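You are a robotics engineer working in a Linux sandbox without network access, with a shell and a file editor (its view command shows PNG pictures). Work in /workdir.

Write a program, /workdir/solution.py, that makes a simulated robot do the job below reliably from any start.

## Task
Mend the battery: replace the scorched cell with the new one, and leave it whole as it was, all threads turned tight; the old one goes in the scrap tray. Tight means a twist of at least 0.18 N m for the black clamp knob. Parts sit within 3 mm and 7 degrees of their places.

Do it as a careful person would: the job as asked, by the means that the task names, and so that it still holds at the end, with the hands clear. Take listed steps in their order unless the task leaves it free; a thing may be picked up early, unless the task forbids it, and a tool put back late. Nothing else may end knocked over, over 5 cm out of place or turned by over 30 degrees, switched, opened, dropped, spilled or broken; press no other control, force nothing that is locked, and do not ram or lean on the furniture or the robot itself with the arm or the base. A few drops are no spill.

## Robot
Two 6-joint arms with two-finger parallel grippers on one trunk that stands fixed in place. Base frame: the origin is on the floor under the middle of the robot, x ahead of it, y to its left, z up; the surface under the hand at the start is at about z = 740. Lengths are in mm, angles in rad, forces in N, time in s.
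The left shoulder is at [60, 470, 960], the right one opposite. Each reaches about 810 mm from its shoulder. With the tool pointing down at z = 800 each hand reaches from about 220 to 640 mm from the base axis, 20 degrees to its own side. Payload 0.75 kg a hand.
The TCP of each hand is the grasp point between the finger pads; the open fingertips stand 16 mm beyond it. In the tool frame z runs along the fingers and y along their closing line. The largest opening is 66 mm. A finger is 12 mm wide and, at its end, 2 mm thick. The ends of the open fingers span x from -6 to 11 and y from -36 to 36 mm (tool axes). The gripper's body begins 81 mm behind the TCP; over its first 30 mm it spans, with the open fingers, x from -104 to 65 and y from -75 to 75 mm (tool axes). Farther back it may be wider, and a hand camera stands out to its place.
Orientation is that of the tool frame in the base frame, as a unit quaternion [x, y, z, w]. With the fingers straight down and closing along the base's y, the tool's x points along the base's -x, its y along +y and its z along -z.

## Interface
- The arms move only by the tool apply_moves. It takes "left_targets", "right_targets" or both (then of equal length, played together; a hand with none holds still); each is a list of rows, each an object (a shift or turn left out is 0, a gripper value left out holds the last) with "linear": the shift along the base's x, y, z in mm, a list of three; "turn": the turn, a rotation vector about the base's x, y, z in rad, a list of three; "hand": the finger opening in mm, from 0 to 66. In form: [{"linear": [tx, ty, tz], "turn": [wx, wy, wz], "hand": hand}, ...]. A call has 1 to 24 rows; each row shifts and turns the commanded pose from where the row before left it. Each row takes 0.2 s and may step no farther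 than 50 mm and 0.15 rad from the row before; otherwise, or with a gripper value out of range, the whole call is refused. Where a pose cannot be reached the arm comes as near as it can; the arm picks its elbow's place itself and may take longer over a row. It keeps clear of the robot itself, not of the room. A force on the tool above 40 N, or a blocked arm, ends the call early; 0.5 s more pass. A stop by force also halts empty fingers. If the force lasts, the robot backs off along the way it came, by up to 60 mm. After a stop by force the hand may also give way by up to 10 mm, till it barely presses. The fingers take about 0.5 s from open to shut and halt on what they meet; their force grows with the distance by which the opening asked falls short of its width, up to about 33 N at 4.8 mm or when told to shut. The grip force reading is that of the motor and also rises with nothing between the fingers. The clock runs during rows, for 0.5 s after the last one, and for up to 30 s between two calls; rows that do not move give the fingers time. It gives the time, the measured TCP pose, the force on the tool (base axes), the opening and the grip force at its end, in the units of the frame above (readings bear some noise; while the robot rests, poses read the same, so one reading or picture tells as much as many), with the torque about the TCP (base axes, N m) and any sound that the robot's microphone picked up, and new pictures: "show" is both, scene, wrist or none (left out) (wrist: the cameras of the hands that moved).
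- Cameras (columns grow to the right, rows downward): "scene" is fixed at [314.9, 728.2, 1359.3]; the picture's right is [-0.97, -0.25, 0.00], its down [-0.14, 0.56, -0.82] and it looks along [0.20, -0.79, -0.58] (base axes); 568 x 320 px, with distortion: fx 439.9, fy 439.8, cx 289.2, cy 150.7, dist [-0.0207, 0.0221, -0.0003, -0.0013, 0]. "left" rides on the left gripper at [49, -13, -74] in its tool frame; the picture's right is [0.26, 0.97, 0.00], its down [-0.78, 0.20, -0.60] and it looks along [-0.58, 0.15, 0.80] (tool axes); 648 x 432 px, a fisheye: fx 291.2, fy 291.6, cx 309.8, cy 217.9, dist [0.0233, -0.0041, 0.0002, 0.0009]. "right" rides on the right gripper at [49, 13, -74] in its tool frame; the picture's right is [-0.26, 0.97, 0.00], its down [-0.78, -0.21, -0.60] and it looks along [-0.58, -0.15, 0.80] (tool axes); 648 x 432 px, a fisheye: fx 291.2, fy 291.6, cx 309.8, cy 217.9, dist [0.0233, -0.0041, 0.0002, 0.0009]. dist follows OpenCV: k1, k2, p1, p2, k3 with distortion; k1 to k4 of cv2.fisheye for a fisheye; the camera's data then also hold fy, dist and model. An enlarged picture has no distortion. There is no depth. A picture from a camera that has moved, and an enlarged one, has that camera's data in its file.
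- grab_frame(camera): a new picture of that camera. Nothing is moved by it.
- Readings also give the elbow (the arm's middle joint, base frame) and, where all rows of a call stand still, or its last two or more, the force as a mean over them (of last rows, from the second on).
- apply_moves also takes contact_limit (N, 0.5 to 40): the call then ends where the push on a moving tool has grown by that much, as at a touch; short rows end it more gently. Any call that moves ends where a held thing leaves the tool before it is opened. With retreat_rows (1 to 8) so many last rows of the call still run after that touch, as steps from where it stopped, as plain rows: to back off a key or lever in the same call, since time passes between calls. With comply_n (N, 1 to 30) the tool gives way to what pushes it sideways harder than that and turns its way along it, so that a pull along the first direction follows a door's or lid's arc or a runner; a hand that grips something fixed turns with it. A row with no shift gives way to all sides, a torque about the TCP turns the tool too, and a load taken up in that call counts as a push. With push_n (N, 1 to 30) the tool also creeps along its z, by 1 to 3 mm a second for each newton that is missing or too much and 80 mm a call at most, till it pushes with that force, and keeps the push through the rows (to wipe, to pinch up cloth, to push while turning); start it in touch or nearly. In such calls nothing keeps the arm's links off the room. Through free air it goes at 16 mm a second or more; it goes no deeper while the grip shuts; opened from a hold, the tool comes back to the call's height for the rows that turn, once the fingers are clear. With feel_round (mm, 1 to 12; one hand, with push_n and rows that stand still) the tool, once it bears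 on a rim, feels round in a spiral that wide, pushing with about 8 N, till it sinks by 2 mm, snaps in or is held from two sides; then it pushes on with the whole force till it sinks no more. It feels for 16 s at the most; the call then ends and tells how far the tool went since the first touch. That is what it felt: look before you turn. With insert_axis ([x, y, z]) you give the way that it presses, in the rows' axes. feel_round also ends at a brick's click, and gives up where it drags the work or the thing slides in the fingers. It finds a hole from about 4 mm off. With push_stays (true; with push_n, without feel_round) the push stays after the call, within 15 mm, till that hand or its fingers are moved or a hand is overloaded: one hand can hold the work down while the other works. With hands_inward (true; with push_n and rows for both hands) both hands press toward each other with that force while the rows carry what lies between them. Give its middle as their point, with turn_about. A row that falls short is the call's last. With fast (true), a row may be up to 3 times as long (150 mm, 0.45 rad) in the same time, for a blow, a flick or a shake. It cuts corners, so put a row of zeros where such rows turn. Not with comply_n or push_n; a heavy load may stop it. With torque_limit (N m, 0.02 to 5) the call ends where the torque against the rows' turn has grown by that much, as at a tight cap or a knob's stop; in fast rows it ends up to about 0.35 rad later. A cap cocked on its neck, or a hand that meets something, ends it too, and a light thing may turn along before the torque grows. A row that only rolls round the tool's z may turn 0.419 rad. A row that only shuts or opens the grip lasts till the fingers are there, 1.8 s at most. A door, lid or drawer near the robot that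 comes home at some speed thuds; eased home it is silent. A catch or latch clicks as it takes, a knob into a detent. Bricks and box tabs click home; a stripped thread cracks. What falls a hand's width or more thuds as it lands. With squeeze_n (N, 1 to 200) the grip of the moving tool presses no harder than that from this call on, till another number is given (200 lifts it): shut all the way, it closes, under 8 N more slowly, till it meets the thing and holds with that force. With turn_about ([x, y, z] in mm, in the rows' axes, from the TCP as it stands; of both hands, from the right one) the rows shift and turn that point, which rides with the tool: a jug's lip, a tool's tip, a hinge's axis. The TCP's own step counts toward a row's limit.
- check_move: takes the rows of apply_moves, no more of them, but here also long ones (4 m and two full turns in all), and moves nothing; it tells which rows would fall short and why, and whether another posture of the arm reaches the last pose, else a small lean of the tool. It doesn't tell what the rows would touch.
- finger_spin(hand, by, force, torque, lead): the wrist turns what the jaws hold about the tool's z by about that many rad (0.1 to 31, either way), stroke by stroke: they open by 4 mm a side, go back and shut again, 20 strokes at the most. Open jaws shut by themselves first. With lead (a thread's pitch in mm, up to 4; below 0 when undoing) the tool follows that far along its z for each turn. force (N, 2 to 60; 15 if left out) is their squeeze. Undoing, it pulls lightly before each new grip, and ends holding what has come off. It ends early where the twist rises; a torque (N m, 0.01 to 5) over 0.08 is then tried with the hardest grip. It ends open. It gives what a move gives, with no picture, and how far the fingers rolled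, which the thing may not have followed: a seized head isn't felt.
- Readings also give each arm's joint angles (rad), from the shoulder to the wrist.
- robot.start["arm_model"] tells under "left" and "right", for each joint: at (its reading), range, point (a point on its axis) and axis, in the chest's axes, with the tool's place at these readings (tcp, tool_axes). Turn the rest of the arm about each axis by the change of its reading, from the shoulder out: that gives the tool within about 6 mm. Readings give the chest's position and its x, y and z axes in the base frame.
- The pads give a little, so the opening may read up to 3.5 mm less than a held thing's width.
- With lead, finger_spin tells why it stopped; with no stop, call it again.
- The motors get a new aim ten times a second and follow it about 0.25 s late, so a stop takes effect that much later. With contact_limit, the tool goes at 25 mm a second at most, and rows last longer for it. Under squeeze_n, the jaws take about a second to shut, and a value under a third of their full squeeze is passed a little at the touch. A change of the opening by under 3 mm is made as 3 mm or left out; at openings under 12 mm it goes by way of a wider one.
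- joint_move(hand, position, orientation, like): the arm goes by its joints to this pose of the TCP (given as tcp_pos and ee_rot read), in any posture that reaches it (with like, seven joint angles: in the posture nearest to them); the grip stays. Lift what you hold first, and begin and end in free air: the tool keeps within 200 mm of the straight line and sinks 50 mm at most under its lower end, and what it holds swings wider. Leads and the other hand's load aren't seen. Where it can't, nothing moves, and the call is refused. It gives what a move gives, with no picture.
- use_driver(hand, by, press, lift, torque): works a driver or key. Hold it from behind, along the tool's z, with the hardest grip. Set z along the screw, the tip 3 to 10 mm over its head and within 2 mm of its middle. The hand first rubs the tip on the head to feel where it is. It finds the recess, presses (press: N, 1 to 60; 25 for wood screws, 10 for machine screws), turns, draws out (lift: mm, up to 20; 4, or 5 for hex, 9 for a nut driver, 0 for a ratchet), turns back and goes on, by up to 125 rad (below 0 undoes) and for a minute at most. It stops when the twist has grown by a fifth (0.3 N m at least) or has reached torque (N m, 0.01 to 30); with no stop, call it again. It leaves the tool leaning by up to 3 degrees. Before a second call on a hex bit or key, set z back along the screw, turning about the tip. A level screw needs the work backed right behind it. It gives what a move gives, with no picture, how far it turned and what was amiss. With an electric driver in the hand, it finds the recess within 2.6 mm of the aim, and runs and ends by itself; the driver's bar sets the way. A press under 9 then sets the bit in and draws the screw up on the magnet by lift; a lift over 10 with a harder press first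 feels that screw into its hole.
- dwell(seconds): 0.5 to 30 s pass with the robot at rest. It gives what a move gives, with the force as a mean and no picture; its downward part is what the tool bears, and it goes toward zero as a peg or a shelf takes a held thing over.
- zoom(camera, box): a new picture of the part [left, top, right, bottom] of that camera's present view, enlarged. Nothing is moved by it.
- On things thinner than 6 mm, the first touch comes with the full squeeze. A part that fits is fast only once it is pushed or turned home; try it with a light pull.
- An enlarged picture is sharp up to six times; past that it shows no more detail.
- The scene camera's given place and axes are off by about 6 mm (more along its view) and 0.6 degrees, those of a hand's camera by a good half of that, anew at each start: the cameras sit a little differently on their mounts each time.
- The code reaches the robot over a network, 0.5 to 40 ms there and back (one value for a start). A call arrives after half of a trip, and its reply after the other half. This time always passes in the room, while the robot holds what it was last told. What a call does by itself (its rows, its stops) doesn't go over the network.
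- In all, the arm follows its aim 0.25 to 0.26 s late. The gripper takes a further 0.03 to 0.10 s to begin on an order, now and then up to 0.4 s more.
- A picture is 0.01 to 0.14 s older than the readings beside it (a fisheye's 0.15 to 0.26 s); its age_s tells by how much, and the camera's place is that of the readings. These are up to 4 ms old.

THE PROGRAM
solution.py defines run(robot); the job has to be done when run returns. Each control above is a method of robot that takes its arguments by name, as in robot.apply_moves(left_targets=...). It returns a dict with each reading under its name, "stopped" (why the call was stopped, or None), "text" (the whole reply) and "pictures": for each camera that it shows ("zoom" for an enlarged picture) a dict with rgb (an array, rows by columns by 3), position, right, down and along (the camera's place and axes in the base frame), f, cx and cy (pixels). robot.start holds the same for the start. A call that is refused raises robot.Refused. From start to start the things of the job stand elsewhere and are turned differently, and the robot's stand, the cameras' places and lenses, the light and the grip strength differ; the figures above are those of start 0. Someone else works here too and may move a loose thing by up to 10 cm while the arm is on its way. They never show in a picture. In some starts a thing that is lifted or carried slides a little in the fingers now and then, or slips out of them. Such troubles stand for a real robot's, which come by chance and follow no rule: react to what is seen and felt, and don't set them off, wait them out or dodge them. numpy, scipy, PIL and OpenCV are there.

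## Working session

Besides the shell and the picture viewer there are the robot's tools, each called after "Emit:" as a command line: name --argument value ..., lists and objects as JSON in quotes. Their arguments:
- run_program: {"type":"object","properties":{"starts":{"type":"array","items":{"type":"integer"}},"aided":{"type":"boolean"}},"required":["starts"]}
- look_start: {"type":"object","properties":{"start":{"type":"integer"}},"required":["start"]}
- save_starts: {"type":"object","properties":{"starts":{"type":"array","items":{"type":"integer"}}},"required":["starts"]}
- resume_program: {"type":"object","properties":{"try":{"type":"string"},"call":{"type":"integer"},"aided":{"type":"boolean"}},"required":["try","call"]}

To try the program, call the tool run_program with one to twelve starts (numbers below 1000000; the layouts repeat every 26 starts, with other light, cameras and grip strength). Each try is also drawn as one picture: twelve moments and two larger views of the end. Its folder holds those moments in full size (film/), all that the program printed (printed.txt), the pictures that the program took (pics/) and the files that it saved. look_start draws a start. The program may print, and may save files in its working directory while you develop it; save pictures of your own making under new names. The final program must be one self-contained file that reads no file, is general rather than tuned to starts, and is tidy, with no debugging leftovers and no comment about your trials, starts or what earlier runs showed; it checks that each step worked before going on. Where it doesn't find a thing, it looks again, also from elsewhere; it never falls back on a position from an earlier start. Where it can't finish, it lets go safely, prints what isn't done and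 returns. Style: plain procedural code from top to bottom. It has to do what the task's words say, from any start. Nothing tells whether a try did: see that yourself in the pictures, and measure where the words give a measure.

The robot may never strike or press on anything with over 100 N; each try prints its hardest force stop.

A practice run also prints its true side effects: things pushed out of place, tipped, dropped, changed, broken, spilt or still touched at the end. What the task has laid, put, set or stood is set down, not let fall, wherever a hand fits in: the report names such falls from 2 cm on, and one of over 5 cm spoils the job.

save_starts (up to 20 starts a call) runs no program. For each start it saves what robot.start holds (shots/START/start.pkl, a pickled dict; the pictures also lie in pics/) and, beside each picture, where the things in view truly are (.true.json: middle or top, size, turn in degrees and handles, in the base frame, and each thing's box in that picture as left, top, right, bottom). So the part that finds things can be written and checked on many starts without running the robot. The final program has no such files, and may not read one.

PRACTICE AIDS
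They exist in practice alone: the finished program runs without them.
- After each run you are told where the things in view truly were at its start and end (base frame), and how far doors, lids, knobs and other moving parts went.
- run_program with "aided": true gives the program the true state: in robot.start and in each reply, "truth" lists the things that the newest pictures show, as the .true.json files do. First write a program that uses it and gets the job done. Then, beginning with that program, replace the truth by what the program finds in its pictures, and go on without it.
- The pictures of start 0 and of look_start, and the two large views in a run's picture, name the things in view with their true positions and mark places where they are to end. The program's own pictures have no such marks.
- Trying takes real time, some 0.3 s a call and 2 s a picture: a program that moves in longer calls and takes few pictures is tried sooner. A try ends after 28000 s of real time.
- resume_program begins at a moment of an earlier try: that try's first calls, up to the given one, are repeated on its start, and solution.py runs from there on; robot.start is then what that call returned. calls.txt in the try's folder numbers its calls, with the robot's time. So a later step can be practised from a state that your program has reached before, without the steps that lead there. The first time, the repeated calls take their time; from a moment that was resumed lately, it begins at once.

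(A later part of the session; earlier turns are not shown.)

```bash
cd /workdir && cat dev/p2_fit.py dev/p3_arm.py
```

```text
# ---------------------------------------------------------------- fitting shapes to the edges in a picture

def project(pic, points):
    """Pixels of points given in the camera's frame."""
    return points[..., :2] / np.maximum(points[..., 2:], 1.0) * pic["f"] + [pic["cx"], pic["cy"]]


def rays(pic, pixels):
    flat = (np.asarray(pixels, float) - [pic["cx"], pic["cy"]]) / pic["f"]
    return np.concatenate([flat, np.ones_like(flat[..., :1])], -1)


def hidden(shape, points, eye):
    """Which points lie behind or inside the shape's solids, seen from the eye."""
    ray = eye - points
    ray[np.abs(ray) < 1e-6] = 1e-6
    out = np.zeros(len(points), bool)
    for kind, x, y, size, z0, z1 in shape:
        if kind in ("ring", "line"):
            continue
        half = np.broadcast_to(size, 2) - 0.15
        a = (np.r_[[x, y] - half, z0 + 0.15] - points) / ray
        b = (np.r_[[x, y] + half, z1 - 0.15] - points) / ray
        enter, leave = np.minimum(a, b).max(1), np.maximum(a, b).min(1)
        if kind == "rod":
            off, flat = points[:, :2] - [x, y], ray[:, :2]
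            square = (flat ** 2).sum(1)
            middle = -(off * flat).sum(1) / square
            chord = np.sqrt(np.maximum(middle ** 2 - ((off ** 2).sum(1) - half[0] ** 2) / square, 0))
            enter, leave = np.maximum(enter, middle - chord), np.minimum(leave, middle + chord)
        out |= leave > np.maximum(enter, 0)
    return out


def outline(shape, eye, step):
    """Points and tangents along those edges of a shape that show from the eye."""
    points, tangents = [], []
    for kind, x, y, size, z0, z1 in shape:
        if kind == "line":
            lines = [((x[0], y[0], z0), (x[1], y[1], z1))]
        elif kind == "box":
            corners = [(x + i * size[0], y + j * size[1]) for i, j in ((-1, -1), (1, -1), (1, 1), (-1, 1))]
            lines = [((*corners[k - 1], z), (*corners[k], z)) for k in range(4) for z in (z0, z1)]
            lines += [((*c, z0), (*c, z1)) for c in corners]
        else:
            a = np.linspace(0, 2 * np.pi, max(12, int(2 * np.pi * size / step)), endpoint=False)
            for z in {z0, z1}:
                points.append(np.c_[x + size * np.cos(a), y + size * np.sin(a), z + 0 * a])
                tangents.append(np.c_[-np.sin(a), np.cos(a), 0 * a])
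            to_eye = eye[:2] - [x, y]
            lines = []
            if kind == "rod" and norm(to_eye) > 1.05 * size:
                for side in (-1, 1):
                    c = [x, y] + size * ahead(heading(to_eye) + side * np.degrees(np.arccos(size / norm(to_eye))))[:2]
                    lines.append(((*c, z0), (*c, z1)))
        for a, b in np.array(lines, float).reshape(-1, 2, 3):
            n = int(norm(b - a) / step)
            points.append(a + (b - a) * np.linspace(0, 1, n + 2)[1:-1, None])
            tangents.append(np.tile(unit(b - a), (n, 1)))
    points, tangents = np.concatenate(points), np.concatenate(tangents)
    seen = ~hidden(shape, points, eye) & (norm(np.cross(tangents, unit(eye - points)), axis=1) > 0.2)
    return points[seen], tangents[seen]


def edge_points(pic, shape, T, step):
    """The outline's points that the picture shows, with their pixels and the normals there."""
    points, tangents = outline(shape, inv(T)[:3, 3], step)
    pixels = project(pic, carry(T, points))
    along = unit(project(pic, carry(T, points + 0.1 * tangents)) - pixels)
    rows, cols = pic["blind"].shape
    seen = (pixels > 4).all(1) & (pixels < [cols - 5, rows - 5]).all(1)
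    seen[seen] = ~pic["blind"][pixels[seen, 1].astype(int), pixels[seen, 0].astype(int)]
    return points[seen], pixels[seen], np.c_[-along[seen, 1], along[seen, 0]]


def edge_hits(pic, pixels, normals, reach):
    """Offsets along each normal of the four sharpest edges within reach, and their weights."""
    s = np.arange(-reach - 5, reach + 6.0)
    profile = 0
    for aside in (-2, -1, 0, 1, 2):
        grid = pixels[:, None] + s[None, :, None] * normals[:, None] + aside * (normals[:, ::-1] * [1, -1])[:, None]
        profile = profile + cv2.remap(pic["tone"], grid.astype(np.float32), None, cv2.INTER_LINEAR,
                                      borderMode=cv2.BORDER_REPLICATE) / 5
    slope = norm(profile[:, 2:] - profile[:, :-2], axis=2) / 2
    here, before, after = slope[:, 4:-4], slope[:, 3:-5], slope[:, 5:-3]
    sharp = here - np.minimum(slope[:, :-8], slope[:, 8:])
    sharp = np.where((here >= before) & (here > after), sharp, 0)
    exact = s[5:-5] + 0.5 * (before - after) / np.minimum(before - 2 * here + after, -1e-6)
    best = np.argsort(-sharp, axis=1)[:, :4]
    weight = np.clip((np.take_along_axis(sharp, best, 1) - 0.7) / 2.5, 0, 1)
    return np.where(weight > 0, np.take_along_axis(exact, best, 1), 0), weight


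def likely_shifts(pic, pixels, normals, reach):
    """The picture shifts, up to reach, under which an outline lies best on edges that run its way."""
    if "ridges" not in pic:
        small = cv2.resize(pic["tone"], None, fx=0.5, fy=0.5, interpolation=cv2.INTER_AREA)
        small = small - cv2.GaussianBlur(small, (0, 0), 2.5)
        gx, gy = cv2.Sobel(small, -1, 1, 0) / 8, cv2.Sobel(small, -1, 0, 1) / 8
        pic["ridges"] = []
        for a in np.arange(8) * np.pi / 8:
            across = norm(gx * np.cos(a) + gy * np.sin(a), axis=2) - 1.5 * norm(gy * np.cos(a) - gx * np.sin(a), axis=2)
            ridge = cv2.dilate(np.clip(across / 3, 0, 1).astype(np.float32), np.ones((3, 3)))
            ridge[pic["blind"][::2, ::2]] = 0.2
            pic["ridges"].append(cv2.GaussianBlur(ridge, (0, 0), 1.2))
    r = int(reach / 2) + 1
    ridges = [np.pad(ridge, r, constant_values=0.2) for ridge in pic["ridges"]]
    ways = np.round(np.arctan2(normals[:, 1], normals[:, 0]) * 8 / np.pi).astype(int) % 8
    total = sum(ridges[k][y:y + 2 * r + 1, x:x + 2 * r + 1] for k, (x, y) in zip(ways, (pixels / 2).astype(int)))
    ys, xs = np.nonzero((total == cv2.dilate(total, np.ones((5, 5)))) & (total > 0.8 * total.max()))
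    order = np.argsort(-total[ys, xs])[:3]
    return 2.0 * (np.c_[xs, ys][order] - r)


def pose_step(pic, T, points, normals, miss, weights, guess, doubt):
    """One least-squares step that moves the points' pixels by miss along the normals, held back by the guess."""
    stiff = 1 / np.r_[[doubt[0]] * 3, np.radians([doubt[1], doubt[1], doubt[2]])] ** 2
    seen = carry(T, points)
    grad = np.c_[normals, -(normals * seen[:, :2]).sum(1) / seen[:, 2]] * pic["f"] / seen[:, 2:] @ T[:3, :3]
    J = np.c_[grad, np.cross(points, grad)]
    back = inv(T) @ guess
    change = np.linalg.solve(J.T * weights @ J + np.diag(stiff),
                             J.T * weights @ miss + stiff * np.r_[back[:3, 3], rotvec(back)])
    return T @ frame(Rot.from_rotvec(change[3:]).as_matrix(), change[:3])


def settle(pic, shape, T, guess, doubt, step):
    """Pulls a pose onto the nearest edges. Gives the pose and the share of the outline that lies on edges."""
    share = 0.0
    for reach, widths in ((12, (6, 5, 4)), (8, (3.5, 3, 2.5, 2)), (5, (1.6, 1.3, 1, 0.8))):
        points, pixels, normals = edge_points(pic, shape, T, step)
        if len(points) < 20:
            return T, 0.0
        offsets, weights = edge_hits(pic, pixels, normals, reach)
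        every = np.arange(len(points))
        for width in widths:
            miss = offsets - ((project(pic, carry(T, points)) - pixels) * normals).sum(1)[:, None]
            pull = weights / (1 + (miss / width) ** 2) ** 2
            pick = pull.argmax(1)
            miss = miss[every, pick]
            T = pose_step(pic, T, points, normals, miss, pull[every, pick] / (1.5 + width / 2) ** 2, guess, doubt)
        share = np.mean(np.minimum(2 * weights[every, pick], 1) / (1 + (miss / 1.5) ** 4))
    return T, share


def fit(pic, shape, guess, reach, doubt):
    """A shape's pose in the camera's frame, and how well it fits.

    reach is how far to search (mm); doubt is that of the guess: place (mm), lean and turn (degrees).
    The upper and the lower half of the outline are also sought apart, which finds a lean.
    """
    scale = pic["f"] / max(guess[2, 3], 50)
    step = max(4 / scale, 0.8)
    points, pixels, normals = edge_points(pic, shape, guess, step)
    if len(points) < 20:
        return guess, 0.0
    moves = [(m, m) for m in [np.zeros(2), *likely_shifts(pic, pixels, normals, reach * scale)]]
    upper = points[:, 2] > (points[:, 2].min() + points[:, 2].max()) / 2
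    if np.ptp(points[:, 2]) > 35 and min(upper.sum(), (~upper).sum()) > 15:
        moves += product(*[likely_shifts(pic, pixels[half], normals[half], reach * scale) for half in (upper, ~upper)])
    best, best_merit = (guess, 0.0), -1.0
    twice, axes = np.repeat(points, 2, 0), np.tile(np.eye(2), (len(points), 1))
    for high, low in moves:
        T, aim = guess, pixels + np.where(upper[:, None], high, low)
        for _ in range(2):
            miss = (aim - project(pic, carry(T, points))).ravel()
            T = pose_step(pic, T, twice, axes, miss, np.full(len(miss), 1 / len(points)), guess, doubt)
        T, share = settle(pic, shape, T, guess, doubt, step)
        off = inv(guess) @ T
        surprise = np.r_[off[:3, 3] / doubt[0], np.degrees(rotvec(off)) / [doubt[1], doubt[1], doubt[2]]]
        merit = share - 0.003 * (surprise ** 2).sum()
        if merit > best_merit:
            best, best_merit = (T, share), merit
    return best


# ---------------------------------------------------------------- moving the arms

def act(control, **arguments):
    reply = getattr(STATE["robot"], control)(**arguments)
    if "left_tcp_pos" in reply:
        STATE["now"] = reply
    return reply


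def opening(hand):
    return STATE["now"][hand + "_width"]


def joints(hand):
    return np.array(STATE["now"][hand + "_joint angles"])


def read_pose(hand):
    now = STATE["now"]
    return frame(Rot.from_quat(now[hand + "_ee_rot"]).as_matrix(), now[hand + "_tcp_pos"])


def outward(hand, T):
    return heading(T[:3, 3] - ARMS[hand]["shoulder"])


def corrected(hand, T, sign=1):
    """The true pose for a reading, or with sign -1 the reverse. The error turns with the arm about its base."""
    move, spin = sign * carry(turn("z", outward(hand, T)), ARMS[hand]["error"])
    return nudged(T, move, spin)


def correct(hand, true):
    T = read_pose(hand)
    ARMS[hand]["error"] = carry(turn("z", -outward(hand, T)), between(T, true))


def tool(hand):
    return corrected(hand, read_pose(hand))


def tip(hand):
    """The pose of what the hand holds, or of the empty tool. Goals are given for this pose."""
    return tool(hand) @ ARMS[hand]["grip"]


def pointing(yaw, tilt=0):
    """The tool pointing down and, by tilt, toward yaw; its fingers close level."""
    return turn("z", yaw) @ turn("y", 180 - tilt)


def camera_pose(pic):
    return frame(Rot.from_matrix(np.c_[pic["right"], pic["down"], pic["along"]]).as_matrix(), pic["position"])


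def set_up_arm(hand):
    start = STATE["robot"].start
    model = start["arm_model"][hand]
    points = np.array(model["point"]) + start["chest position"]
    links = np.diff([points[1], points[3], points[5], np.add(model["tcp"], start["chest position"])], axis=0)
    ARMS[hand] = {"model": model, "points": points, "shoulder": points[1], "links": norm(links, axis=1),
                  "mount": inv(read_pose(hand)) @ camera_pose(start["pictures"][hand]), "error": np.zeros((2, 3)),
                  "command": read_pose(hand), "sure": False, "slack": np.zeros(6), "holds": None, "parked": True, "calibrated": 0.0, "grip": np.eye(4)}


def jacobian(hand, point=None):
    model, point = ARMS[hand]["model"], read_pose(hand)[:3, 3] if point is None else point
    T, columns = np.eye(4), []
    for axis, pivot, angle in zip(np.array(model["axis"]), ARMS[hand]["points"], joints(hand) - model["at"]):
        if axis.any():
            way = T[:3, :3] @ axis
            columns.append(np.r_[np.cross(way, point - carry(T, pivot)), way])
            R = Rot.from_rotvec(axis * angle).as_matrix()
            T = T @ frame(R, pivot - R @ pivot)
    return np.array(columns).T


def lead(hand):
    """How far each joint's command is ahead of the joint."""
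    return np.linalg.solve(jacobian(hand), np.concatenate(between(read_pose(hand), ARMS[hand]["command"])))


def force(hand):
    return np.array(STATE["now"][hand + "_wrist_force"])


def follow_slack(hand, rows, gained):
    """Keeps track of where each joint stands in its dead band, from the last rows and the lead that they gained.

    The friction in the force reading tells the same for the shoulder and the elbow.
    """
    arm, asked = ARMS[hand], np.linalg.solve(jacobian(hand), rows.sum(0))
    slack = np.clip(arm["slack"] + gained, -BAND, BAND)
    slack += np.clip((asked - gained) * np.sign(asked) / 0.004, 0, 1) * (np.sign(asked) * BAND - slack)
    wrist = carry(read_pose(hand), (0, 0, -arm["links"][2]))
    felt = (force(hand) @ jacobian(hand, wrist)[:3])[1:3] * -13e-6 + [0.0047, 0.0022]
    slack[1:3] += (0.57 if rows[:, 3:].any() else 0.19) * (felt - slack[1:3])
    slack[0] = lead(hand)[0]
    arm["slack"] = np.clip(slack, -BAND, BAND)


def play_rows(hand, steps, width=None, **options):
    """Runs rows of shift and turn and keeps track of the commanded pose. A stop that wasn't asked for is an error."""
    arm, steps = ARMS[hand], np.array(steps, float)
    steps[:, :3] = np.diff(steps[:, :3].cumsum(0).round(1), axis=0, prepend=0)
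    for first in range(0, len(steps), 24):
        part, before = steps[first:first + 24], lead(hand)
        rows = [{"linear": step[:3].round(1).tolist(), "turn": step[3:].tolist()} for step in part]
        if width is not None:
            rows[0]["hand"] = float(width)
        stopped = act("apply_moves", **{hand + "_targets": rows}, **options)["stopped"]
        if stopped:
            arm.update(command=read_pose(hand), sure=False, slack=np.zeros(6))
            if "torque_limit" in options:
                return stopped
            raise RuntimeError(f"the {hand} arm was stopped: {stopped}")
        for step in part:
            arm["command"] = nudged(arm["command"], step[:3], step[3:])
        follow_slack(hand, part[-6:], lead(hand) - before)
    return None


def command_anew(hand):
    """After a stop, sets the commanded pose outright, so that it is known exactly again."""
    T = ARMS[hand]["command"]
    if not ARMS[hand]["sure"]:
        act("joint_move", hand=hand, position=T[:3, 3].tolist(), like=joints(hand).tolist(),
            orientation=Rot.from_matrix(T[:3, :3]).as_quat().tolist())
        ARMS[hand]["sure"] = True


def split(step, pace):
    """A shift and turn cut into rows no longer than pace."""
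    count = int(np.ceil(max(norm(step[:3]) / pace, norm(step[3:]) / min(pace / 200, 0.14), 1e-6)))
    return [step / count] * count


def best_shift(hand, move, loose):
    """The commanded shift that moves the tip as asked, through the joints' dead bands. Height counts less."""
    J, to_joints = jacobian(hand, tip(hand)[:3, 3])[:3], inv(jacobian(hand))[:, :3]
    grid = carry(turn("z", outward(hand, tip(hand))), list(product(range(-6, 7), range(-6, 7), range(-16, 17, 2))))
    best = move
    for spacing in (1.2, 0.4, 0.13, 0.04):
        shifts = best + spacing * grid
        ahead_by = ARMS[hand]["slack"] + shifts @ to_joints.T
        miss = (ahead_by - np.clip(ahead_by, -BAND, BAND)) @ J.T - move
        best = shifts[np.argmin(((miss / [0.15, 0.15, loose]) ** 2).sum(1) + 0.25 * norm(shifts - move, axis=1))]
    return best


def steer(hand, goal, turning=False, loose=0.7, pace=3):
    """One short, straight move. Rows that turn make the wrist tremble, so fine moves only shift."""
    arm, J = ARMS[hand], jacobian(hand)
    if turning:
        want = np.concatenate(between(tool(hand), goal @ inv(arm["grip"])))
        change = np.linalg.solve(J, want)
        take_up = (np.sign(change) * BAND - arm["slack"]) * np.clip(np.abs(change) / 0.004, 0, 1)
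        rows = split(J @ take_up, 8) + split(want, pace)
    else:
        rows = split(np.r_[best_shift(hand, between(tip(hand), goal)[0], loose), 0, 0, 0], pace)
    play_rows(hand, rows + [np.zeros(6)])


def is_at(hand, goal, within, loose, degrees):
    move, spin = between(tip(hand), goal)
    return norm(move[:2]) < within and abs(move[2]) < loose and np.degrees(norm(spin)) < degrees


def go_exactly(hand, goal, within=0.5, loose=1.5, degrees=1.0):
    """Steers until the tip rests at a nearby pose: within so many mm sideways, loose mm in height, and degrees."""
    goal = within_reach(hand, goal)
    for count in range(16):
        ease = 1 + max(count - 5, 0) / 8
        if is_at(hand, goal, within * ease, loose * ease, degrees * ease * (1.3 if count else 1)):
            return
        move, spin = between(tip(hand), goal)
        far = norm(move[:2]) > 6 or move[2] > 6
        steer(hand, goal, far or np.degrees(norm(spin)) > degrees * ease * (1.3 if count else 0.8), loose / 2,
              np.clip(norm(move) / 4, 3, 10))
    raise RuntimeError(f"the {hand} hand doesn't come to rest where it should")


def press(hand, newtons):
    """Commands the tip so much farther down that it bears on what it touches with that much more force."""
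    give = jacobian(hand, tip(hand)[:3, 3])[2] * -newtons / STIFFNESS
    play_rows(hand, split(np.r_[(jacobian(hand) @ give)[:3], 0, 0, 0], 2))


def stretch(hand, T):
    """By how many mm a tool pose is beyond the arm's reach."""
    arm, T = ARMS[hand], corrected(hand, T, -1)
    return norm(T[:3, 3] - arm["links"][2] * T[:3, 2] + 10 * UP - arm["shoulder"]) - arm["links"][:2].sum() + 7


def within_reach(hand, goal):
    """A goal for the tip, leaned about the tip as far as the arm needs to reach it."""
    axis = ahead(outward(hand, goal) - 90)
    for _ in range(12):
        goal = nudged(goal, 0, axis * np.clip(stretch(hand, goal @ inv(ARMS[hand]["grip"])), 0, 30) / 250)
    return goal


def blend(hand, A, B, share):
    """A tool pose between two others, turning the way round that the wrist allows."""
    yaws = [outward(hand, T) + wrap(heading(T[:3, 1]) - 90 - outward(hand, T)) for T in (A, B)]
    first, last = [turn("z", -yaw) @ frame(T[:3, :3]) for yaw, T in zip(yaws, (A, B))]
    T = turn("z", yaws[0] + share * (yaws[1] - yaws[0])) @ nudged(first, 0, share * between(first, last)[1])
    return frame(T[:3, :3], A[:3, 3] + share * (B[:3, 3] - A[:3, 3]))


def path_through(hand, poses, pace):
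    path = [poses[0]]
    for A, B in zip(poses, poses[1:]):
        count = len(split(2.1 * np.concatenate(between(A, blend(hand, A, B, 0.5))), pace))
        path += [blend(hand, A, B, (k + 1) / count) for k in range(count)]
    return path


def sweep(hand, goals, pace=25, width=None):
    """A plain move through free air, good to a centimetre. The arm's sag is allowed for."""
    arm, other = ARMS[hand], HANDS[hand == "left"]
    if not ARMS[other]["parked"]:
        park(other)
    arm["parked"] = False
    path = path_through(hand, [tool(hand)] + [within_reach(hand, T) @ inv(arm["grip"]) for T in goals], pace)
    commands = [arm["command"]]
    for T in path[1:]:
        T = corrected(hand, T, -1)
        out, radius = outward(hand, T), norm((T[:3, 3] - arm["shoulder"])[:2])
        commands.append(nudged(T, 0.022 * radius * UP + 3 * ahead(out), 0.026 * ahead(out - 90)))
    steps = [row for A, B in zip(commands, commands[1:]) for row in split(np.concatenate(between(A, B)), 45)]
    play_rows(hand, steps[:-1] + [steps[-1] * share for share in (0.6, 0.3, 0.1)], width)
    command_anew(hand)


def roll(hand, angle, pace=0.41, **options):
    """Turns the last joint alone; above 0 is anticlockwise from above."""
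    count = int(np.ceil(abs(angle) / pace))
    return play_rows(hand, [np.r_[0, 0, 0, -ARMS[hand]["command"][:3, 2] * angle / count]] * count, **options)


def set_fingers(hand, width, **options):
    play_rows(hand, [np.zeros(6)], width, **options)
```

```bash
cd /workdir && cat dev/p4_look.py dev/p5_plan.py
```

```text
# ---------------------------------------------------------------- looking

def finger_section(width, side, z):
    """The corners of a finger's cross-section at z in the tool's frame: near inner, far inner, near outer, far outer."""
    back = 16 - z
    return [(x, side * (width / 2 + y), z) for y in (0.105 * back, 1.37 + 0.467 * back)
            for x in (8.32 + 0.185 * back, -1.52 - 0.361 * back)]


def finger_edges(width):
    edges = []
    for side in (-1, 1):
        tip, root = finger_section(width, side, 16), finger_section(width, side, -6)
        for a, b in ((tip[0], tip[1]), (tip[0], tip[1]), (tip[1], root[1]), (tip[2], root[2])):
            edges.append(("line", (a[0], b[0]), (a[1], b[1]), 0, a[2], b[2]))
    return edges


def corners(shape):
    """Points whose hull is the shape's."""
    points = []
    for kind, x, y, size, z0, z1 in shape:
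        if kind == "box":
            points += product((x - size[0], x + size[0]), (y - size[1], y + size[1]), (z0, z1))
        elif kind == "rod":
            points += [ahead(a) * size + (x, y, z) for a in range(0, 360, 24) for z in (z0, z1)]
    return np.array(points, float)


def shade(pic, points, grow=0):
    """The pixels that the hull of these points covers."""
    mask = np.zeros(pic["rgb"].shape[:2], np.uint8)
    seen = carry(inv(pic["pose"]), points)
    if seen[:, 2].max() > 5:
        hull = cv2.convexHull(np.clip(project(pic, seen), -20000, 20000).round().astype(np.int32))
        cv2.fillConvexPoly(mask, hull, 1)
        if grow:
            cv2.polylines(mask, [hull], True, 1, 2 * int(grow))
    return mask > 0


def snap(hand, box=CLOSE):
    """An enlarged picture of a hand's camera, with the camera's true pose and the part that the gripper hides."""
    time.sleep(0.35)
    pic = dict(act("zoom", camera=hand, box=box)["pictures"]["zoom"])
    pic["rgb"] = np.asarray(pic["rgb"])
    pic["tone"] = cv2.GaussianBlur((255 * ((pic["rgb"] + 8.0) / 263) ** 0.6).astype(np.float32), (0, 0), 0.8)
    pic["hand"], pic["pose"] = hand, tool(hand) @ ARMS[hand]["mount"]
    width = opening(hand)
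    pic["fingers"] = shade(pic, carry(tool(hand), list(product((-120, 0), (-90, 90), (-75, -66)))))
    for side in (-1, 1):
        finger = finger_section(width, side, 16) + finger_section(width, side, -70)
        knuckle = list(product((0, 27), (side * (width / 2 + 6), side * 110), (-38, -66)))
        pic["fingers"] |= shade(pic, carry(tool(hand), finger), 6) | shade(pic, carry(tool(hand), knuckle), 6)
    pic["blind"] = pic["fingers"]
    return pic


def calibrate(hand):
    """Finds where the camera sits on the gripper from how it sees the open fingers."""
    pic = snap(hand)
    pic["blind"] = np.zeros_like(pic["blind"])
    T, share = fit(pic, finger_edges(opening(hand)), inv(ARMS[hand]["mount"]), 10, (5, 0.15, 0.15))
    if share > max(0.7, ARMS[hand]["calibrated"]):
        ARMS[hand].update(mount=inv(T), calibrated=share)


def moved(shape, x, y, z):
    return [(kind, a + x, b + y, size, z0 + z, z1 + z) for kind, a, b, size, z0, z1 in shape]


def at(x, y, z, yaw=0):
    """A pose on the battery."""
    return STATE["battery"] @ shift(x, y, z) @ turn("z", yaw)


def seat(name, x, y, z):
    THINGS[name].update(seat=(x, y, z), pose=at(x, y, z))


def battery_shape():
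    shape = CASE + [("ring", x, y, 9.5, CASE_TOP, CASE_TOP) for x, y in SOCKETS]
    for thing in THINGS.values():
        if thing["seat"]:
            shape += moved(thing["shape"], *thing["seat"])
    return shape


def look(hand, box=CLOSE):
    """A picture in which what the hand holds is masked. In a close one it is measured first, as it may have slid."""
    arm, pic = ARMS[hand], snap(hand, box)
    if arm["holds"]:
        shape = THINGS[arm["holds"]]["shape"]
        if box is CLOSE:
            guess, doubt = inv(arm["mount"]) @ arm["grip"], np.array([2, 1.5, 1.5 if shape == LID else 0.01])
            T, share = fit(pic, shape, guess, 6, doubt)
            if share < 0.7:
                far, far_share = fit(pic, shape, guess, 14, 4 * doubt)
                T, share = (far, far_share) if far_share > share + 0.1 else (T, share)
            if share > 0.5:
                arm["grip"] = arm["mount"] @ T
        pic["blind"] = pic["blind"] | shade(pic, carry(tip(hand), corners(shape)), 6)
    return pic


def sight_battery(hand, reach=8, doubt=(3, 0.7, 0.7)):
    """Corrects the arm's readings by a picture of the battery, and gives that picture."""
    pic = look(hand)
    for wider in (1, 3):
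        T, share = fit(pic, battery_shape(), inv(pic["pose"]) @ STATE["battery"], reach * wider, np.multiply(doubt, wider))
        if share > 0.5:
            pic["pose"] = STATE["battery"] @ inv(T)
            correct(hand, pic["pose"] @ inv(ARMS[hand]["mount"]))
            return pic
    raise RuntimeError("the battery doesn't look as it should")


def sight(pic, name, reach, doubt):
    """Measures an upright thing near where it is thought to be. Tells whether it is there."""
    thing = THINGS[name]
    T, share = fit(pic, thing["shape"], inv(pic["pose"]) @ thing["pose"], reach,
                   (doubt, 0.7, 5 if thing["shape"][0][0] == "box" else 0.01))
    if share > 0.55:
        thing["pose"] = pic["pose"] @ T
    return share > 0.55


# ---------------------------------------------------------------- choosing postures and paths

def squares(points):
    """The rows and columns of the table's map under these points."""
    index = np.round((np.asarray(points)[..., :2] - MAP[0, 0, :2]) / SQUARE).astype(int)
    index = np.clip(index, 0, np.array(MAP.shape[:2]) - 1)
    return index[..., 0], index[..., 1]


def footprint(pose, shape, margin):
    mask = np.zeros(MAP.shape[:2], np.uint8)
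    rows, cols = squares(carry(pose, corners(shape)))
    cv2.fillConvexPoly(mask, cv2.convexHull(np.c_[cols, rows].astype(np.int32)), 1)
    return cv2.distanceTransform(1 - mask, cv2.DIST_L2, 5) * SQUARE <= margin


def skyline(margin, without=()):
    """The height of what stands on each square of the table, or within margin of it."""
    size = 2 * int(margin / SQUARE) + 1
    heights = TABLE + cv2.dilate(STATE["clutter"], cv2.getStructuringElement(cv2.MORPH_ELLIPSE, (size, size)))
    solids = [(STATE["battery"], [part]) for part in CASE]
    solids += [(thing["pose"], thing["shape"]) for name, thing in THINGS.items()
               if name not in without and thing["pose"] is not None]
    for pose, shape in solids:
        heights = np.maximum(heights, footprint(pose, shape, margin) * carry(pose, corners(shape))[:, 2].max())
    return heights


def hand_points(width):
    """Points on the underside of the gripper, in the tool's frame."""
    points = [p for side in (-1, 1) for z in range(16, -75, -10) for p in finger_section(width, side, z)]
    return np.array(points + list(product(range(-125, 75, 15), range(-75, 76, 15), [-72])))


def headroom(heights, points):
    return (points[:, 2] - heights[squares(points)]).min()


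def awkward(hand, T):
    """How badly a tool pose suits the arm's joints. Under 1 it can be used."""
    arm, (upper, fore, last) = ARMS[hand], ARMS[hand]["links"]
    wrist = T[:3, 3] - last * T[:3, 2] - arm["shoulder"]
    far = norm(wrist)
    slope = np.arcsin(wrist[2] / far) - np.arccos(min((fore ** 2 + far ** 2 - upper ** 2) / (2 * fore * far), 1))
    bend = swing(ahead(heading(wrist)) * np.cos(slope) + UP * np.sin(slope), T[:3, 2])
    rolls = [norm(swing(unit(bend), way)) for way in (ahead(heading(wrist) + 90), T[:3, 1])]
    over = np.array([stretch(hand, T) / 12, (260 - far) / 30, (0.5 - norm(bend)) / 0.15, (norm(bend) - 1.9) / 0.15,
                     (rolls[0] - 1.0) / 0.4, (rolls[1] - 2.0) / 0.5])
    return (np.maximum(over + 0.5, 0) ** 2).sum() / 2.25 + 0.03 * (rolls[0] + rolls[1])


def crowded(T, heights, width):
    """How near the gripper comes to the things around, the table apart. Under 1 it is clear."""
    points = carry(T, hand_points(width))
    return max(25 - headroom(np.where(heights > TABLE + 1, heights, 0), points), 0) / 20


def grasp(name, tilt):
    """The tool's pose on a thing, in the thing's frame."""
    return shift(0, 0, THINGS[name]["grasp"]) @ pointing(0, tilt)


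def standing(position, yaw):
    return frame(p=position) @ turn("z", yaw)


def held_tilt(hand):
    return 180 - lean(ARMS[hand]["grip"])


def best_yaw(hand, name, position, tilt, heights):
    """How bad the best way to face a thing at a position is, and that way. The lid is faced by one of its sides."""
    yaws = outward(hand, frame(p=position)) + np.arange(-120, 121, 15)
    if name == "lid" and THINGS[name]["pose"] is not None:
        yaws = heading(THINGS[name]["pose"][:3, 0]) + np.arange(0, 360, 90)
    poses = [standing(position, yaw) @ grasp(name, tilt) for yaw in yaws]
    return min((awkward(hand, above(T, 30)) + crowded(T, heights, THINGS[name]["open"]), yaw) for T, yaw in zip(poses, yaws))


def free_spot(hand, taker):
    """An open place near the battery where a hand can stand what it holds, and the taker can reach it."""
    name, heights = ARMS[hand]["holds"], skyline(8)
    room = cv2.distanceTransform(((skyline(0) <= TABLE + 1) & STATE["bare"]).astype(np.uint8), cv2.DIST_L2, 5) * SQUARE
    cost = np.maximum(85 - room, 0) / 30 + np.abs(norm(MAP - at(0, 0, 0)[:3, 3], axis=2) - 150) / 300 + 100 * (room < 45)
    for arm, best in ((hand, 470 + 2 * held_tilt(hand)), (taker, 470)):
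        cost += np.maximum(np.abs(norm((MAP - ARMS[arm]["shoulder"])[..., :2], axis=2) - best) - 70, 0) ** 2 / 1500
    options = []
    for _ in range(6):
        square = np.unravel_index(cost.argmin(), cost.shape)
        badness, yaw = best_yaw(hand, name, MAP[square], held_tilt(hand), heights)
        options.append((cost[square] + badness + best_yaw(taker, name, MAP[square], 0, heights)[0], yaw, square))
        cost[norm(MAP - MAP[square], axis=2) < 40] = 1000
    badness, yaw, square = min(options)
    if badness > 50:
        raise RuntimeError(f"there is no free place for the {name}")
    return standing(MAP[square], yaw)


def travel(hand, goal, width=None):
    """Takes the tip to a pose in free air: up as far as needed to clear all things, across, and down."""
    arm, heights = ARMS[hand], skyline(22)
    points = hand_points(max(opening(hand), width or 0))
    if arm["holds"]:
        points = np.r_[points, carry(arm["grip"], corners(THINGS[arm["holds"]]["shape"])), [arm["grip"][:3, 3]]]
    ends = [tip(hand), goal]
    for level in TABLE + np.arange(85 if norm(between(*ends)[0][:2]) > 30 else 35, 200, 10):
        high = [above(T, max(level - T[2, 3], 0)) for T in ends]
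        path = path_through(hand, [T @ inv(arm["grip"]) for T in high], 15)
        if min(headroom(heights, carry(T, points)) for T in path) > 20:
            break
    sweep(hand, high + [goal], 20 if arm["holds"] else 28, width)


def park(hand):
    """Takes a hand up and to its own side, out of the other's way."""
    pose = shift(300, 330 * np.sign(ARMS[hand]["shoulder"][1]), TABLE + 290) @ pointing(0, 10) @ ARMS[hand]["grip"]
    sweep(hand, [above(tip(hand), max(TABLE + 180 - tool(hand)[2, 3], 0)), pose], 35)
    ARMS[hand]["parked"] = True
```

```bash
cd /workdir && cat dev/p6_find.py dev/p7_take.py
```

```text
# ---------------------------------------------------------------- finding things

def sample(pic, image, points):
    """The values of an image where the picture shows these points, and which of them it does show."""
    seen = carry(inv(pic["pose"]), points)
    pixels = np.clip(project(pic, seen), -1, 10000).round().astype(int)
    cols, rows = np.moveaxis(np.clip(pixels, 0, np.array(image.shape[1::-1]) - 1), -1, 0)
    shown = (seen[..., 2] > 5) & (cols == pixels[..., 0]) & (rows == pixels[..., 1]) & ~pic["blind"][rows, cols]
    return image[rows, cols], shown


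def mean_at(pic, image, points):
    """An image's mean over each set of points. It is lowered where less than half of them show."""
    values, shown = sample(pic, image, points)
    return (values * shown).sum(-1) / np.maximum(shown.sum(-1), shown.shape[-1] / 2)


def paints(pic):
    """Which pixels have the colour of the table, and which that of each thing, judged against the table's."""
    if "paints" not in pic:
        logs = np.log(cv2.GaussianBlur(pic["rgb"].astype(np.float32), (0, 0), 1.3) + 4)
        colours, shown = sample(pic, logs, MAP[STATE["bare"]])
        logs -= np.median(colours[shown] if shown.sum() > 20 else logs[~pic["blind"]], 0)
        light, warm = logs.max(2), logs[..., 0] - logs[..., 2]
        red, green = logs[..., 0] - logs[..., 1], logs[..., 1] - np.maximum(logs[..., 0], logs[..., 2])
        table = (np.abs(warm) < 0.12) & (np.abs(green + 0.02) < 0.09) & (light > -1.2)
        dark = ~table & (light < -0.45) & (warm > -0.4) & (red < 0.65)
        pic["paints"] = {"table": table, "tray": red > 0.65, "lid": (warm < -0.5) & (green < -0.15),
                         "new cell": green > 0.07, "knob": dark & (green < 0.07), "old cell": dark & (green < 0.15)}
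    return pic["paints"]


def likely_poses(pic, name, stances, places):
    """The few poses, best first, in which a thing would fill a patch of its colour that has the table round it."""
    kind, _, _, size, foot, top = THINGS[name]["shape"][0]
    half, paint = np.broadcast_to(size, 2), paints(pic)[name]
    grid = np.array(list(product(np.linspace(-1.6, 1.6, 17), np.linspace(-1.6, 1.6, 17), (0.1, 0.5, 0.85))))
    extent = norm(grid[:, :2], np.inf if kind == "box" else 2, axis=1)
    grid = grid * [*half, top - foot] + foot * UP
    around = np.array([ahead(a) * (1.4 * half.max() + r) for a in range(0, 360, 15) for r in (15, 30, 45)])
    found = []
    for stance in stances:
        near = places[mean_at(pic, paint, places[:, None] + carry(stance, grid[extent < 0.9][::13])) > 0.3]
        scores = mean_at(pic, paint, near[:, None] + carry(stance, grid[extent < 0.9]))
        scores -= 0.7 * mean_at(pic, paint, near[:, None] + carry(stance, grid[extent > 1.3][::2]))
        scores -= 2 * np.maximum(0.5 - mean_at(pic, paints(pic)["table"], near[:, None] + around), 0)
        found += [(score, nudged(stance, place)) for score, place in zip(scores, near) if score > 0.3]
    poses = []
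    for _, pose in sorted(found, key=lambda pair: -pair[0]):
        if len(poses) < 3 and all(norm(pose[:3, 3] - other[:3, 3]) > 2 * half.max() for other in poses):
            poses.append(pose)
    return poses


def match_patch(pic, name, pose):
    """Shifts and turns a pose on the table until the thing covers its patch of colour. Gives it and how well it does."""
    hull = corners(THINGS[name]["shape"])
    patch = paints(pic)[name] & shade(pic, carry(pose, 1.6 * hull - 0.6 * hull.mean(0)), 4) & ~pic["blind"]

    def placed(change):
        return nudged(pose, (change[0], change[1], 0), np.radians(change[2]) * UP)

    def mismatch(change):
        covered = shade(pic, carry(placed(change), hull)) & ~pic["blind"]
        return np.count_nonzero(covered ^ patch) / max(np.count_nonzero(covered | patch), 1)

    best = np.zeros(3)
    for size in (9, -4):
        options = {"initial_simplex": best + size * np.eye(4, 3, -1), "xatol": 0.3, "fatol": 1}
        best = minimize(mismatch, best, method="Nelder-Mead", options=options).x
    return placed(best), 1 - mismatch(best)


def box_round(hand, pose, shape, margin):
    """The part of a hand camera's fisheye picture that shows a shape, and so many mm around it."""
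    lens = STATE["robot"].start["pictures"][hand]
    seen = carry(inv(tool(hand) @ ARMS[hand]["mount"]) @ pose, corners(shape))
    pixels = lens["f"] * unit(seen[:, :2]) * np.arccos(unit(seen)[:, 2:]) + [lens["cx"], lens["cy"]]
    half = np.clip(np.ptp(pixels, axis=0).max() / 2 + lens["f"] * margin / norm(seen.mean(0)), 60, 210)
    middle = np.clip((pixels.min(0) + pixels.max(0)) / 2, half, np.array(np.shape(lens["rgb"])[1::-1]) - half)
    return [int(v) for v in (*(middle - half), *(middle + half))]


def lookout(hand, x, y):
    """A high pose from which the table ahead shows above the fingers."""
    return shift(x, y, TABLE + 290) @ pointing(0.4 * outward(hand, shift(x, y, 0)), 20)


def viewpoint(hand, position, aside=0, distance=90, height=140):
    """A pose from which a position on the table shows well, seen from so many degrees aside of the arm's line."""
    yaw = outward(hand, frame(p=position)) + aside
    distance = max(distance, norm((position - ARMS[hand]["shoulder"])[:2]) - 600)
    return shift(*(position - distance * ahead(yaw))[:2], TABLE + height) @ pointing(yaw, 15)


def spot_battery(hand):
    """Looks for the battery from where the hand is, and pins the frame of all poses to it."""
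    stances = [shift(0, 0, LID_SEAT) @ turn("z", yaw) for yaw in range(-45, 45, 9)]
    for lid in likely_poses(snap(hand, WIDE), "lid", stances, MAP.reshape(-1, 3)):
        guess = lid @ shift(0, 0, -LID_SEAT)
        pic = snap(hand, box_round(hand, guess, battery_shape(), 30))
        fits = [fit(pic, battery_shape(), inv(pic["pose"]) @ guess @ turn("z", yaw), 15, (25, 4, 8)) for yaw in (0, 90)]
        T, share = fit(pic, battery_shape(), max(fits, key=lambda pair: pair[1])[0], 6, (25, 3, 4))
        if share > 0.55:
            yaw = heading((pic["pose"] @ T)[:3, 0])
            square = turn("z", yaw - wrap(yaw, 90) * (abs(wrap(yaw, 90)) < 8))
            offset = carry(square @ inv(T) @ inv(ARMS[hand]["mount"]), (0, 0, 0))
            STATE["battery"] = shift(*(read_pose(hand)[:3, 3] - offset)[:2], TABLE) @ square
            correct(hand, STATE["battery"] @ inv(T) @ inv(ARMS[hand]["mount"]))
            for name, thing in THINGS.items():
                if thing["seat"]:
                    seat(name, *thing["seat"])
            return True
    return False


def find_battery():
    for hand in HANDS[::-1]:
        calibrate(hand)
        park(hand)
    for x, y in ((300, 230), (300, 60), (220, 150), (400, 120), (300, 420)):
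        for hand, side in zip(HANDS, (1, -1)):
            sweep(hand, [lookout(hand, x, side * y)], 35)
            calibrate(hand)
            if spot_battery(hand):
                return
    raise RuntimeError("the battery is nowhere to be seen")


def take_bearings(hand):
    """Corrects the arm's readings from afar, if the battery is in view."""
    pic = look(hand, box_round(hand, at(0, 0, 0), battery_shape(), 35))
    T, _ = fit(pic, battery_shape(), inv(pic["pose"]) @ at(0, 0, 0), 35, (20, 3, 3))
    T, share = fit(pic, battery_shape(), T, 5, (10, 2, 2))
    if share > 0.6 and sample(pic, pic["blind"], carry(at(0, 0, 0), corners(battery_shape())))[1].mean() > 0.7:
        correct(hand, at(0, 0, 0) @ inv(T) @ inv(ARMS[hand]["mount"]))


def overview(hand):
    """A wide picture in which the battery is masked."""
    pic = look(hand, WIDE)
    for shape in (battery_shape()[:2], battery_shape()[2:]):
        pic["blind"] = pic["blind"] | shade(pic, carry(at(0, 0, 0), corners(shape)), 5)
    return pic


def spot(hand, wide, name):
    """Looks for a thing that stands on the table in a wide picture, and makes sure of it in an enlarged one."""
    thing, shape = THINGS[name], THINGS[name]["shape"]
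    places = MAP[norm(MAP - at(0, 0, 0)[:3, 3], axis=2) < 420]
    for other in {"knob", "old cell", "new cell"} - {name}:
        if THINGS[other]["pose"] is not None and name != "tray":
            places = places[norm(places - THINGS[other]["pose"][:3, 3], axis=1) > 30]
    stances = [turn("z", yaw) for yaw in range(0, {"tray": 180, "lid": 90}.get(name, 1), 15)]
    for pose in likely_poses(wide, name, stances, places):
        if len(stances) > 1:
            pose, share = match_patch(wide, name, pose)
        if name == "tray":
            if share > 0.86:
                thing["pose"] = pose
                return True
            continue
        pic = look(hand, box_round(hand, pose, shape, 25))
        T, share = fit(pic, shape, inv(pic["pose"]) @ pose, 10, (8, 2, 6 if len(stances) > 1 else 0.01))
        if share > 0.55:
            eye, pose = pic["pose"][:3, 3], pic["pose"] @ T
            thing["pose"] = standing(eye + (pose[:3, 3] - eye) * (TABLE - eye[2]) / (pose[2, 3] - eye[2]), heading(pose[:3, 0]))
            return True
    return False


def survey(hand):
    """Finds the loose things, and maps where the table is bare and how high the rest may be.

    Behind the battery, what isn't table may rise as steeply as the leaflets do; the other things are low.
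    """
    x, y, _ = at(0, 0, 0)[:3, 3]
    missing = [name for name in ("new cell", "tray") if THINGS[name]["pose"] is None]
    bare, seen = np.zeros((2, *MAP.shape[:2]), bool)
    for aside in np.array([150, 20, -100]) * np.sign(ARMS[hand]["shoulder"][1]):
        sweep(hand, [lookout(hand, x - 170, y + aside)], 35)
        calibrate(hand)
        take_bearings(hand)
        pic = overview(hand)
        missing = [name for name in missing if not spot(hand, pic, name)]
        for thing in THINGS.values():
            if thing["pose"] is not None:
                pic["blind"] |= shade(pic, carry(thing["pose"], corners(thing["shape"])), 7)
        table, shown = sample(pic, paints(pic)["table"], MAP)
        bare, seen = bare | (table & shown), seen | shown
    depth = cv2.distanceTransform((~bare).astype(np.uint8), cv2.DIST_L2, 5) * SQUARE
    STATE["clutter"] = (np.minimum(2 * depth + 10, 45 + 3 * np.maximum(MAP[..., 0] - x - 70, 0)) * (seen & ~bare))
    STATE["bare"] = bare


def find(hand, name):
    """Looks for a loose thing where it was last seen, from several sides, and then all round the battery."""
    centre, last = at(0, 0, 0)[:3, 3], THINGS[name]["pose"]
    views = [] if last is None else [viewpoint(hand, last[:3, 3], aside, 50, 170) for aside in (0, 45, -45)]
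    views += [lookout(hand, centre[0] + x, centre[1] + y)
              for x, y in ((-170, 0), (-170, 200), (-40, 200), (-40, 0), (-100, -150), (-260, -100), (-260, 100))]
    for view in views:
        if awkward(hand, within_reach(hand, view)) < 1:
            travel(hand, view @ ARMS[hand]["grip"])
            if spot(hand, overview(hand), name):
                return
    raise RuntimeError(f"the {name} is nowhere to be seen")


def green_tops(pic):
    """For each socket, the share of the rim of the cell in it that is green."""
    rims = np.array([[8 * ahead(a) + (x, y, CELL_SEAT + 63.8) for a in range(0, 360, 5)] for x, y in SOCKETS])
    return 1 - mean_at(pic, ~paints(pic)["new cell"], carry(at(0, 0, 0), rims))


def find_scorched(hand):
    for aside in (30, 0, -30, 60):
        travel(hand, viewpoint(hand, at(0, 0, 0)[:3, 3], aside, 45, 125), 66)
        shares = green_tops(sight_battery(hand))
        worst, second = np.argsort(shares)[:2]
        if shares[second] - shares[worst] > 0.3:
            for name, (x, y) in zip(CELLS, np.roll(SOCKETS, -worst, 0)):
                seat(name, x, y, CELL_SEAT)
            STATE["socket"] = SOCKETS[worst]
            return
    raise RuntimeError("no cell looks scorched")


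# ---------------------------------------------------------------- taking and putting

def height_over(hand, goal):
    return tip(hand)[2, 3] - goal[2, 3]


def rise(hand, height, aside=(0, 0, 0)):
    """Draws the tip straight up."""
    goal = within_reach(hand, nudged(tip(hand), height * UP + aside))
    for count in range(5):
        steer(hand, goal, count == 0, 0.4, 5)
        if height_over(hand, goal) > -max(3, height / 5):
            return
    raise RuntimeError(f"the {hand} hand doesn't come free")


def lower(hand, goal, mouth=0.0, deepest=-12.0):
    """Lowers the tip toward a goal until it bears on something, and gives its height over the goal.

    It feels its way round the goal and round the mouth of a guide; inside the guide it lets itself be led.
    """
    stalls = 0
    while stalls < 3 and height_over(hand, goal) > deepest:
        height = height_over(hand, goal)
        step = np.clip(height - (mouth if height > mouth - 3 else 0) - 3, 2.5, 6)
        aim = above(tip(hand), -step) if mouth and height < mouth - 3 else above(goal, height - step)
        steer(hand, aim, loose=0.3, pace=2)
        stalls = stalls + 1 if height - height_over(hand, goal) < 0.45 * step else 0
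        if force(hand)[2] > (4.5 if stalls else 10):
            break
    return height_over(hand, goal)


def close_on(hand, name):
    set_fingers(hand, 0)
    if not -4 < opening(hand) - THINGS[name]["width"] < 1.5:
        raise RuntimeError(f"the fingers don't hold the {name}")


def take(hand, name, pose):
    """Shuts the fingers on a thing at a pose; from now on it rides with the tool."""
    close_on(hand, name)
    grip = inv(tool(hand)) @ pose
    grip[1, 3] = 0
    ARMS[hand].update(holds=name, grip=grip)
    THINGS[name].update(pose=None, seat=None)


def let_go(hand):
    """Takes back the push on what the held thing rests on, so that the hand stays put, and opens."""
    arm = ARMS[hand]
    thing, pose = THINGS[arm["holds"]], tip(hand)
    play_rows(hand, split(np.r_[np.clip(force(hand)[2] / 2 - 1, 0, 6) * UP, 0, 0, 0], 3))
    arm.update(holds=None, grip=np.eye(4))
    thing["pose"] = standing(pose[:3, 3], heading(pose[:3, 0]))
    set_fingers(hand, thing["width"] + 3)
    set_fingers(hand, thing["open"])


def pick_up(hand, name, yaw, tilt):
    """Takes a thing that stands on the table, with an eye on it all the way. Tells whether it was there."""
    thing = THINGS[name]
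    travel(hand, above(standing(thing["pose"][:3, 3], yaw) @ grasp(name, tilt), 60), thing["open"])
    for height, reach, doubt in ((36, 25, 10), (12, 6, 3), (0, 5, 2)):
        if not sight(look(hand), name, reach, doubt):
            rise(hand, 30)
            return False
        pose = standing(thing["pose"][:3, 3], yaw + wrap(heading(thing["pose"][:3, 0]) - yaw, 90) * (name == "lid"))
        go_exactly(hand, above(pose @ grasp(name, tilt), height), 0.8 + height / 20, 1 + height / 6)
    take(hand, name, pose)
    rise(hand, 15)
    look(hand)
    return True


def set_down(hand, goal):
    """Stands the held thing on what is right below it, and sees that it stays."""
    name = ARMS[hand]["holds"]
    go_exactly(hand, above(goal, 9), 3, 3)
    if lower(hand, goal, deepest=-16) > 11:
        raise RuntimeError(f"the {name} finds no footing")
    let_go(hand)
    rise(hand, 36)
    if not sight(look(hand), name, 6, 3):
        raise RuntimeError(f"the {name} doesn't stand where it was put")


def put_aside(hand, taker):
    """Stands the held thing on a place that is seen to be bare, and that the taker can reach."""
    name = ARMS[hand]["holds"]
    for _ in range(5):
        goal = free_spot(hand, taker)
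        travel(hand, above(goal, 80))
        pic = overview(hand)
        table, shown = sample(pic, paints(pic)["table"], MAP)
        taken = shown & ~table & (norm(MAP - goal[:3, 3], axis=2) < THINGS[name]["width"] / 2 + 20)
        if taken.sum() < 4:
            go_exactly(hand, above(goal, 28), 8, 6, 2)
            look(hand)
            return set_down(hand, goal)
        STATE["bare"] &= ~taken
        STATE["clutter"][taken] = CELL[0][5]
    raise RuntimeError(f"there is no bare place for the {name}")


def fetch(name, suits, hand):
    """Gets a loose thing into one of the hands and tilts that suit what comes next. Gives that hand.

    Where none of them can take it as it stands, it is first brought to a better place.
    """
    for _ in range(6):
        holder = next((h for h in HANDS if ARMS[h]["holds"] == name), None)
        if holder:
            if any(h == holder and abs(tilt - held_tilt(holder)) < 7 for h, tilt in suits):
                return holder
            put_aside(holder, suits[0][0])
        if THINGS[name]["pose"] is None:
            find(hand, name)
        position, heights = THINGS[name]["pose"][:3, 3], skyline(8, [name])
        options = [(best_yaw(h, name, position, tilt, heights), h, tilt) for h, tilt in suits]
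        if min(options)[0][0] > 1:
            options = [(np.add(best_yaw(h, name, position, tilt, heights), [tilt / 60 + 0.3 * (h != hand), 0]).tolist(), h, tilt)
                       for h in HANDS for tilt in range(0, 56, 5)]
        (_, yaw), holder, tilt = min(options)
        if not ARMS[holder]["error"].any():
            travel(holder, lookout(holder, *(at(0, 0, 0)[:2, 3] + (-170, np.sign(ARMS[holder]["shoulder"][1]) * 130))))
            calibrate(holder)
            take_bearings(holder)
        if not pick_up(holder, name, yaw, tilt):
            find(holder, name)
    raise RuntimeError(f"the {name} can't be got hold of")


def insert(hand, goal, mouth):
    """Lowers the held thing into its place on the battery. It meets its guide at the height mouth over the goal."""
    sight_battery(hand)
    go_exactly(hand, above(goal, mouth + 12), 1.5, 3, 0.8)
    for attempt in range(9):
        aim = nudged(goal, min(attempt // 2, 1) * (0.6 + 0.12 * attempt) * ahead(140 * attempt))
        sight_battery(hand)
        go_exactly(hand, above(aim, mouth + 4), 0.5, 1.5)
        if lower(hand, aim, mouth, -4) < 3:
            return
        sight_battery(hand)
        if height_over(hand, goal) < 2.5:
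            return
        rise(hand, mouth + 12 - height_over(hand, goal))
    raise RuntimeError(f"the {ARMS[hand]['holds']} doesn't go into its place")


def is_seated(hand, name, x, y, z):
    """Whether a thing is seen to sit at this place on the battery. Notes where it is."""
    seat(name, x, y, z)
    pic = sight_battery(hand)
    off = (inv(at(x, y, z)) @ THINGS[name]["pose"])[:3, 3] if sight(pic, name, 5, 2) else np.full(3, 99)
    if norm(off) < 3:
        seat(name, x, y, z)
    else:
        THINGS[name]["seat"] = None
    return norm(off) < 3
```

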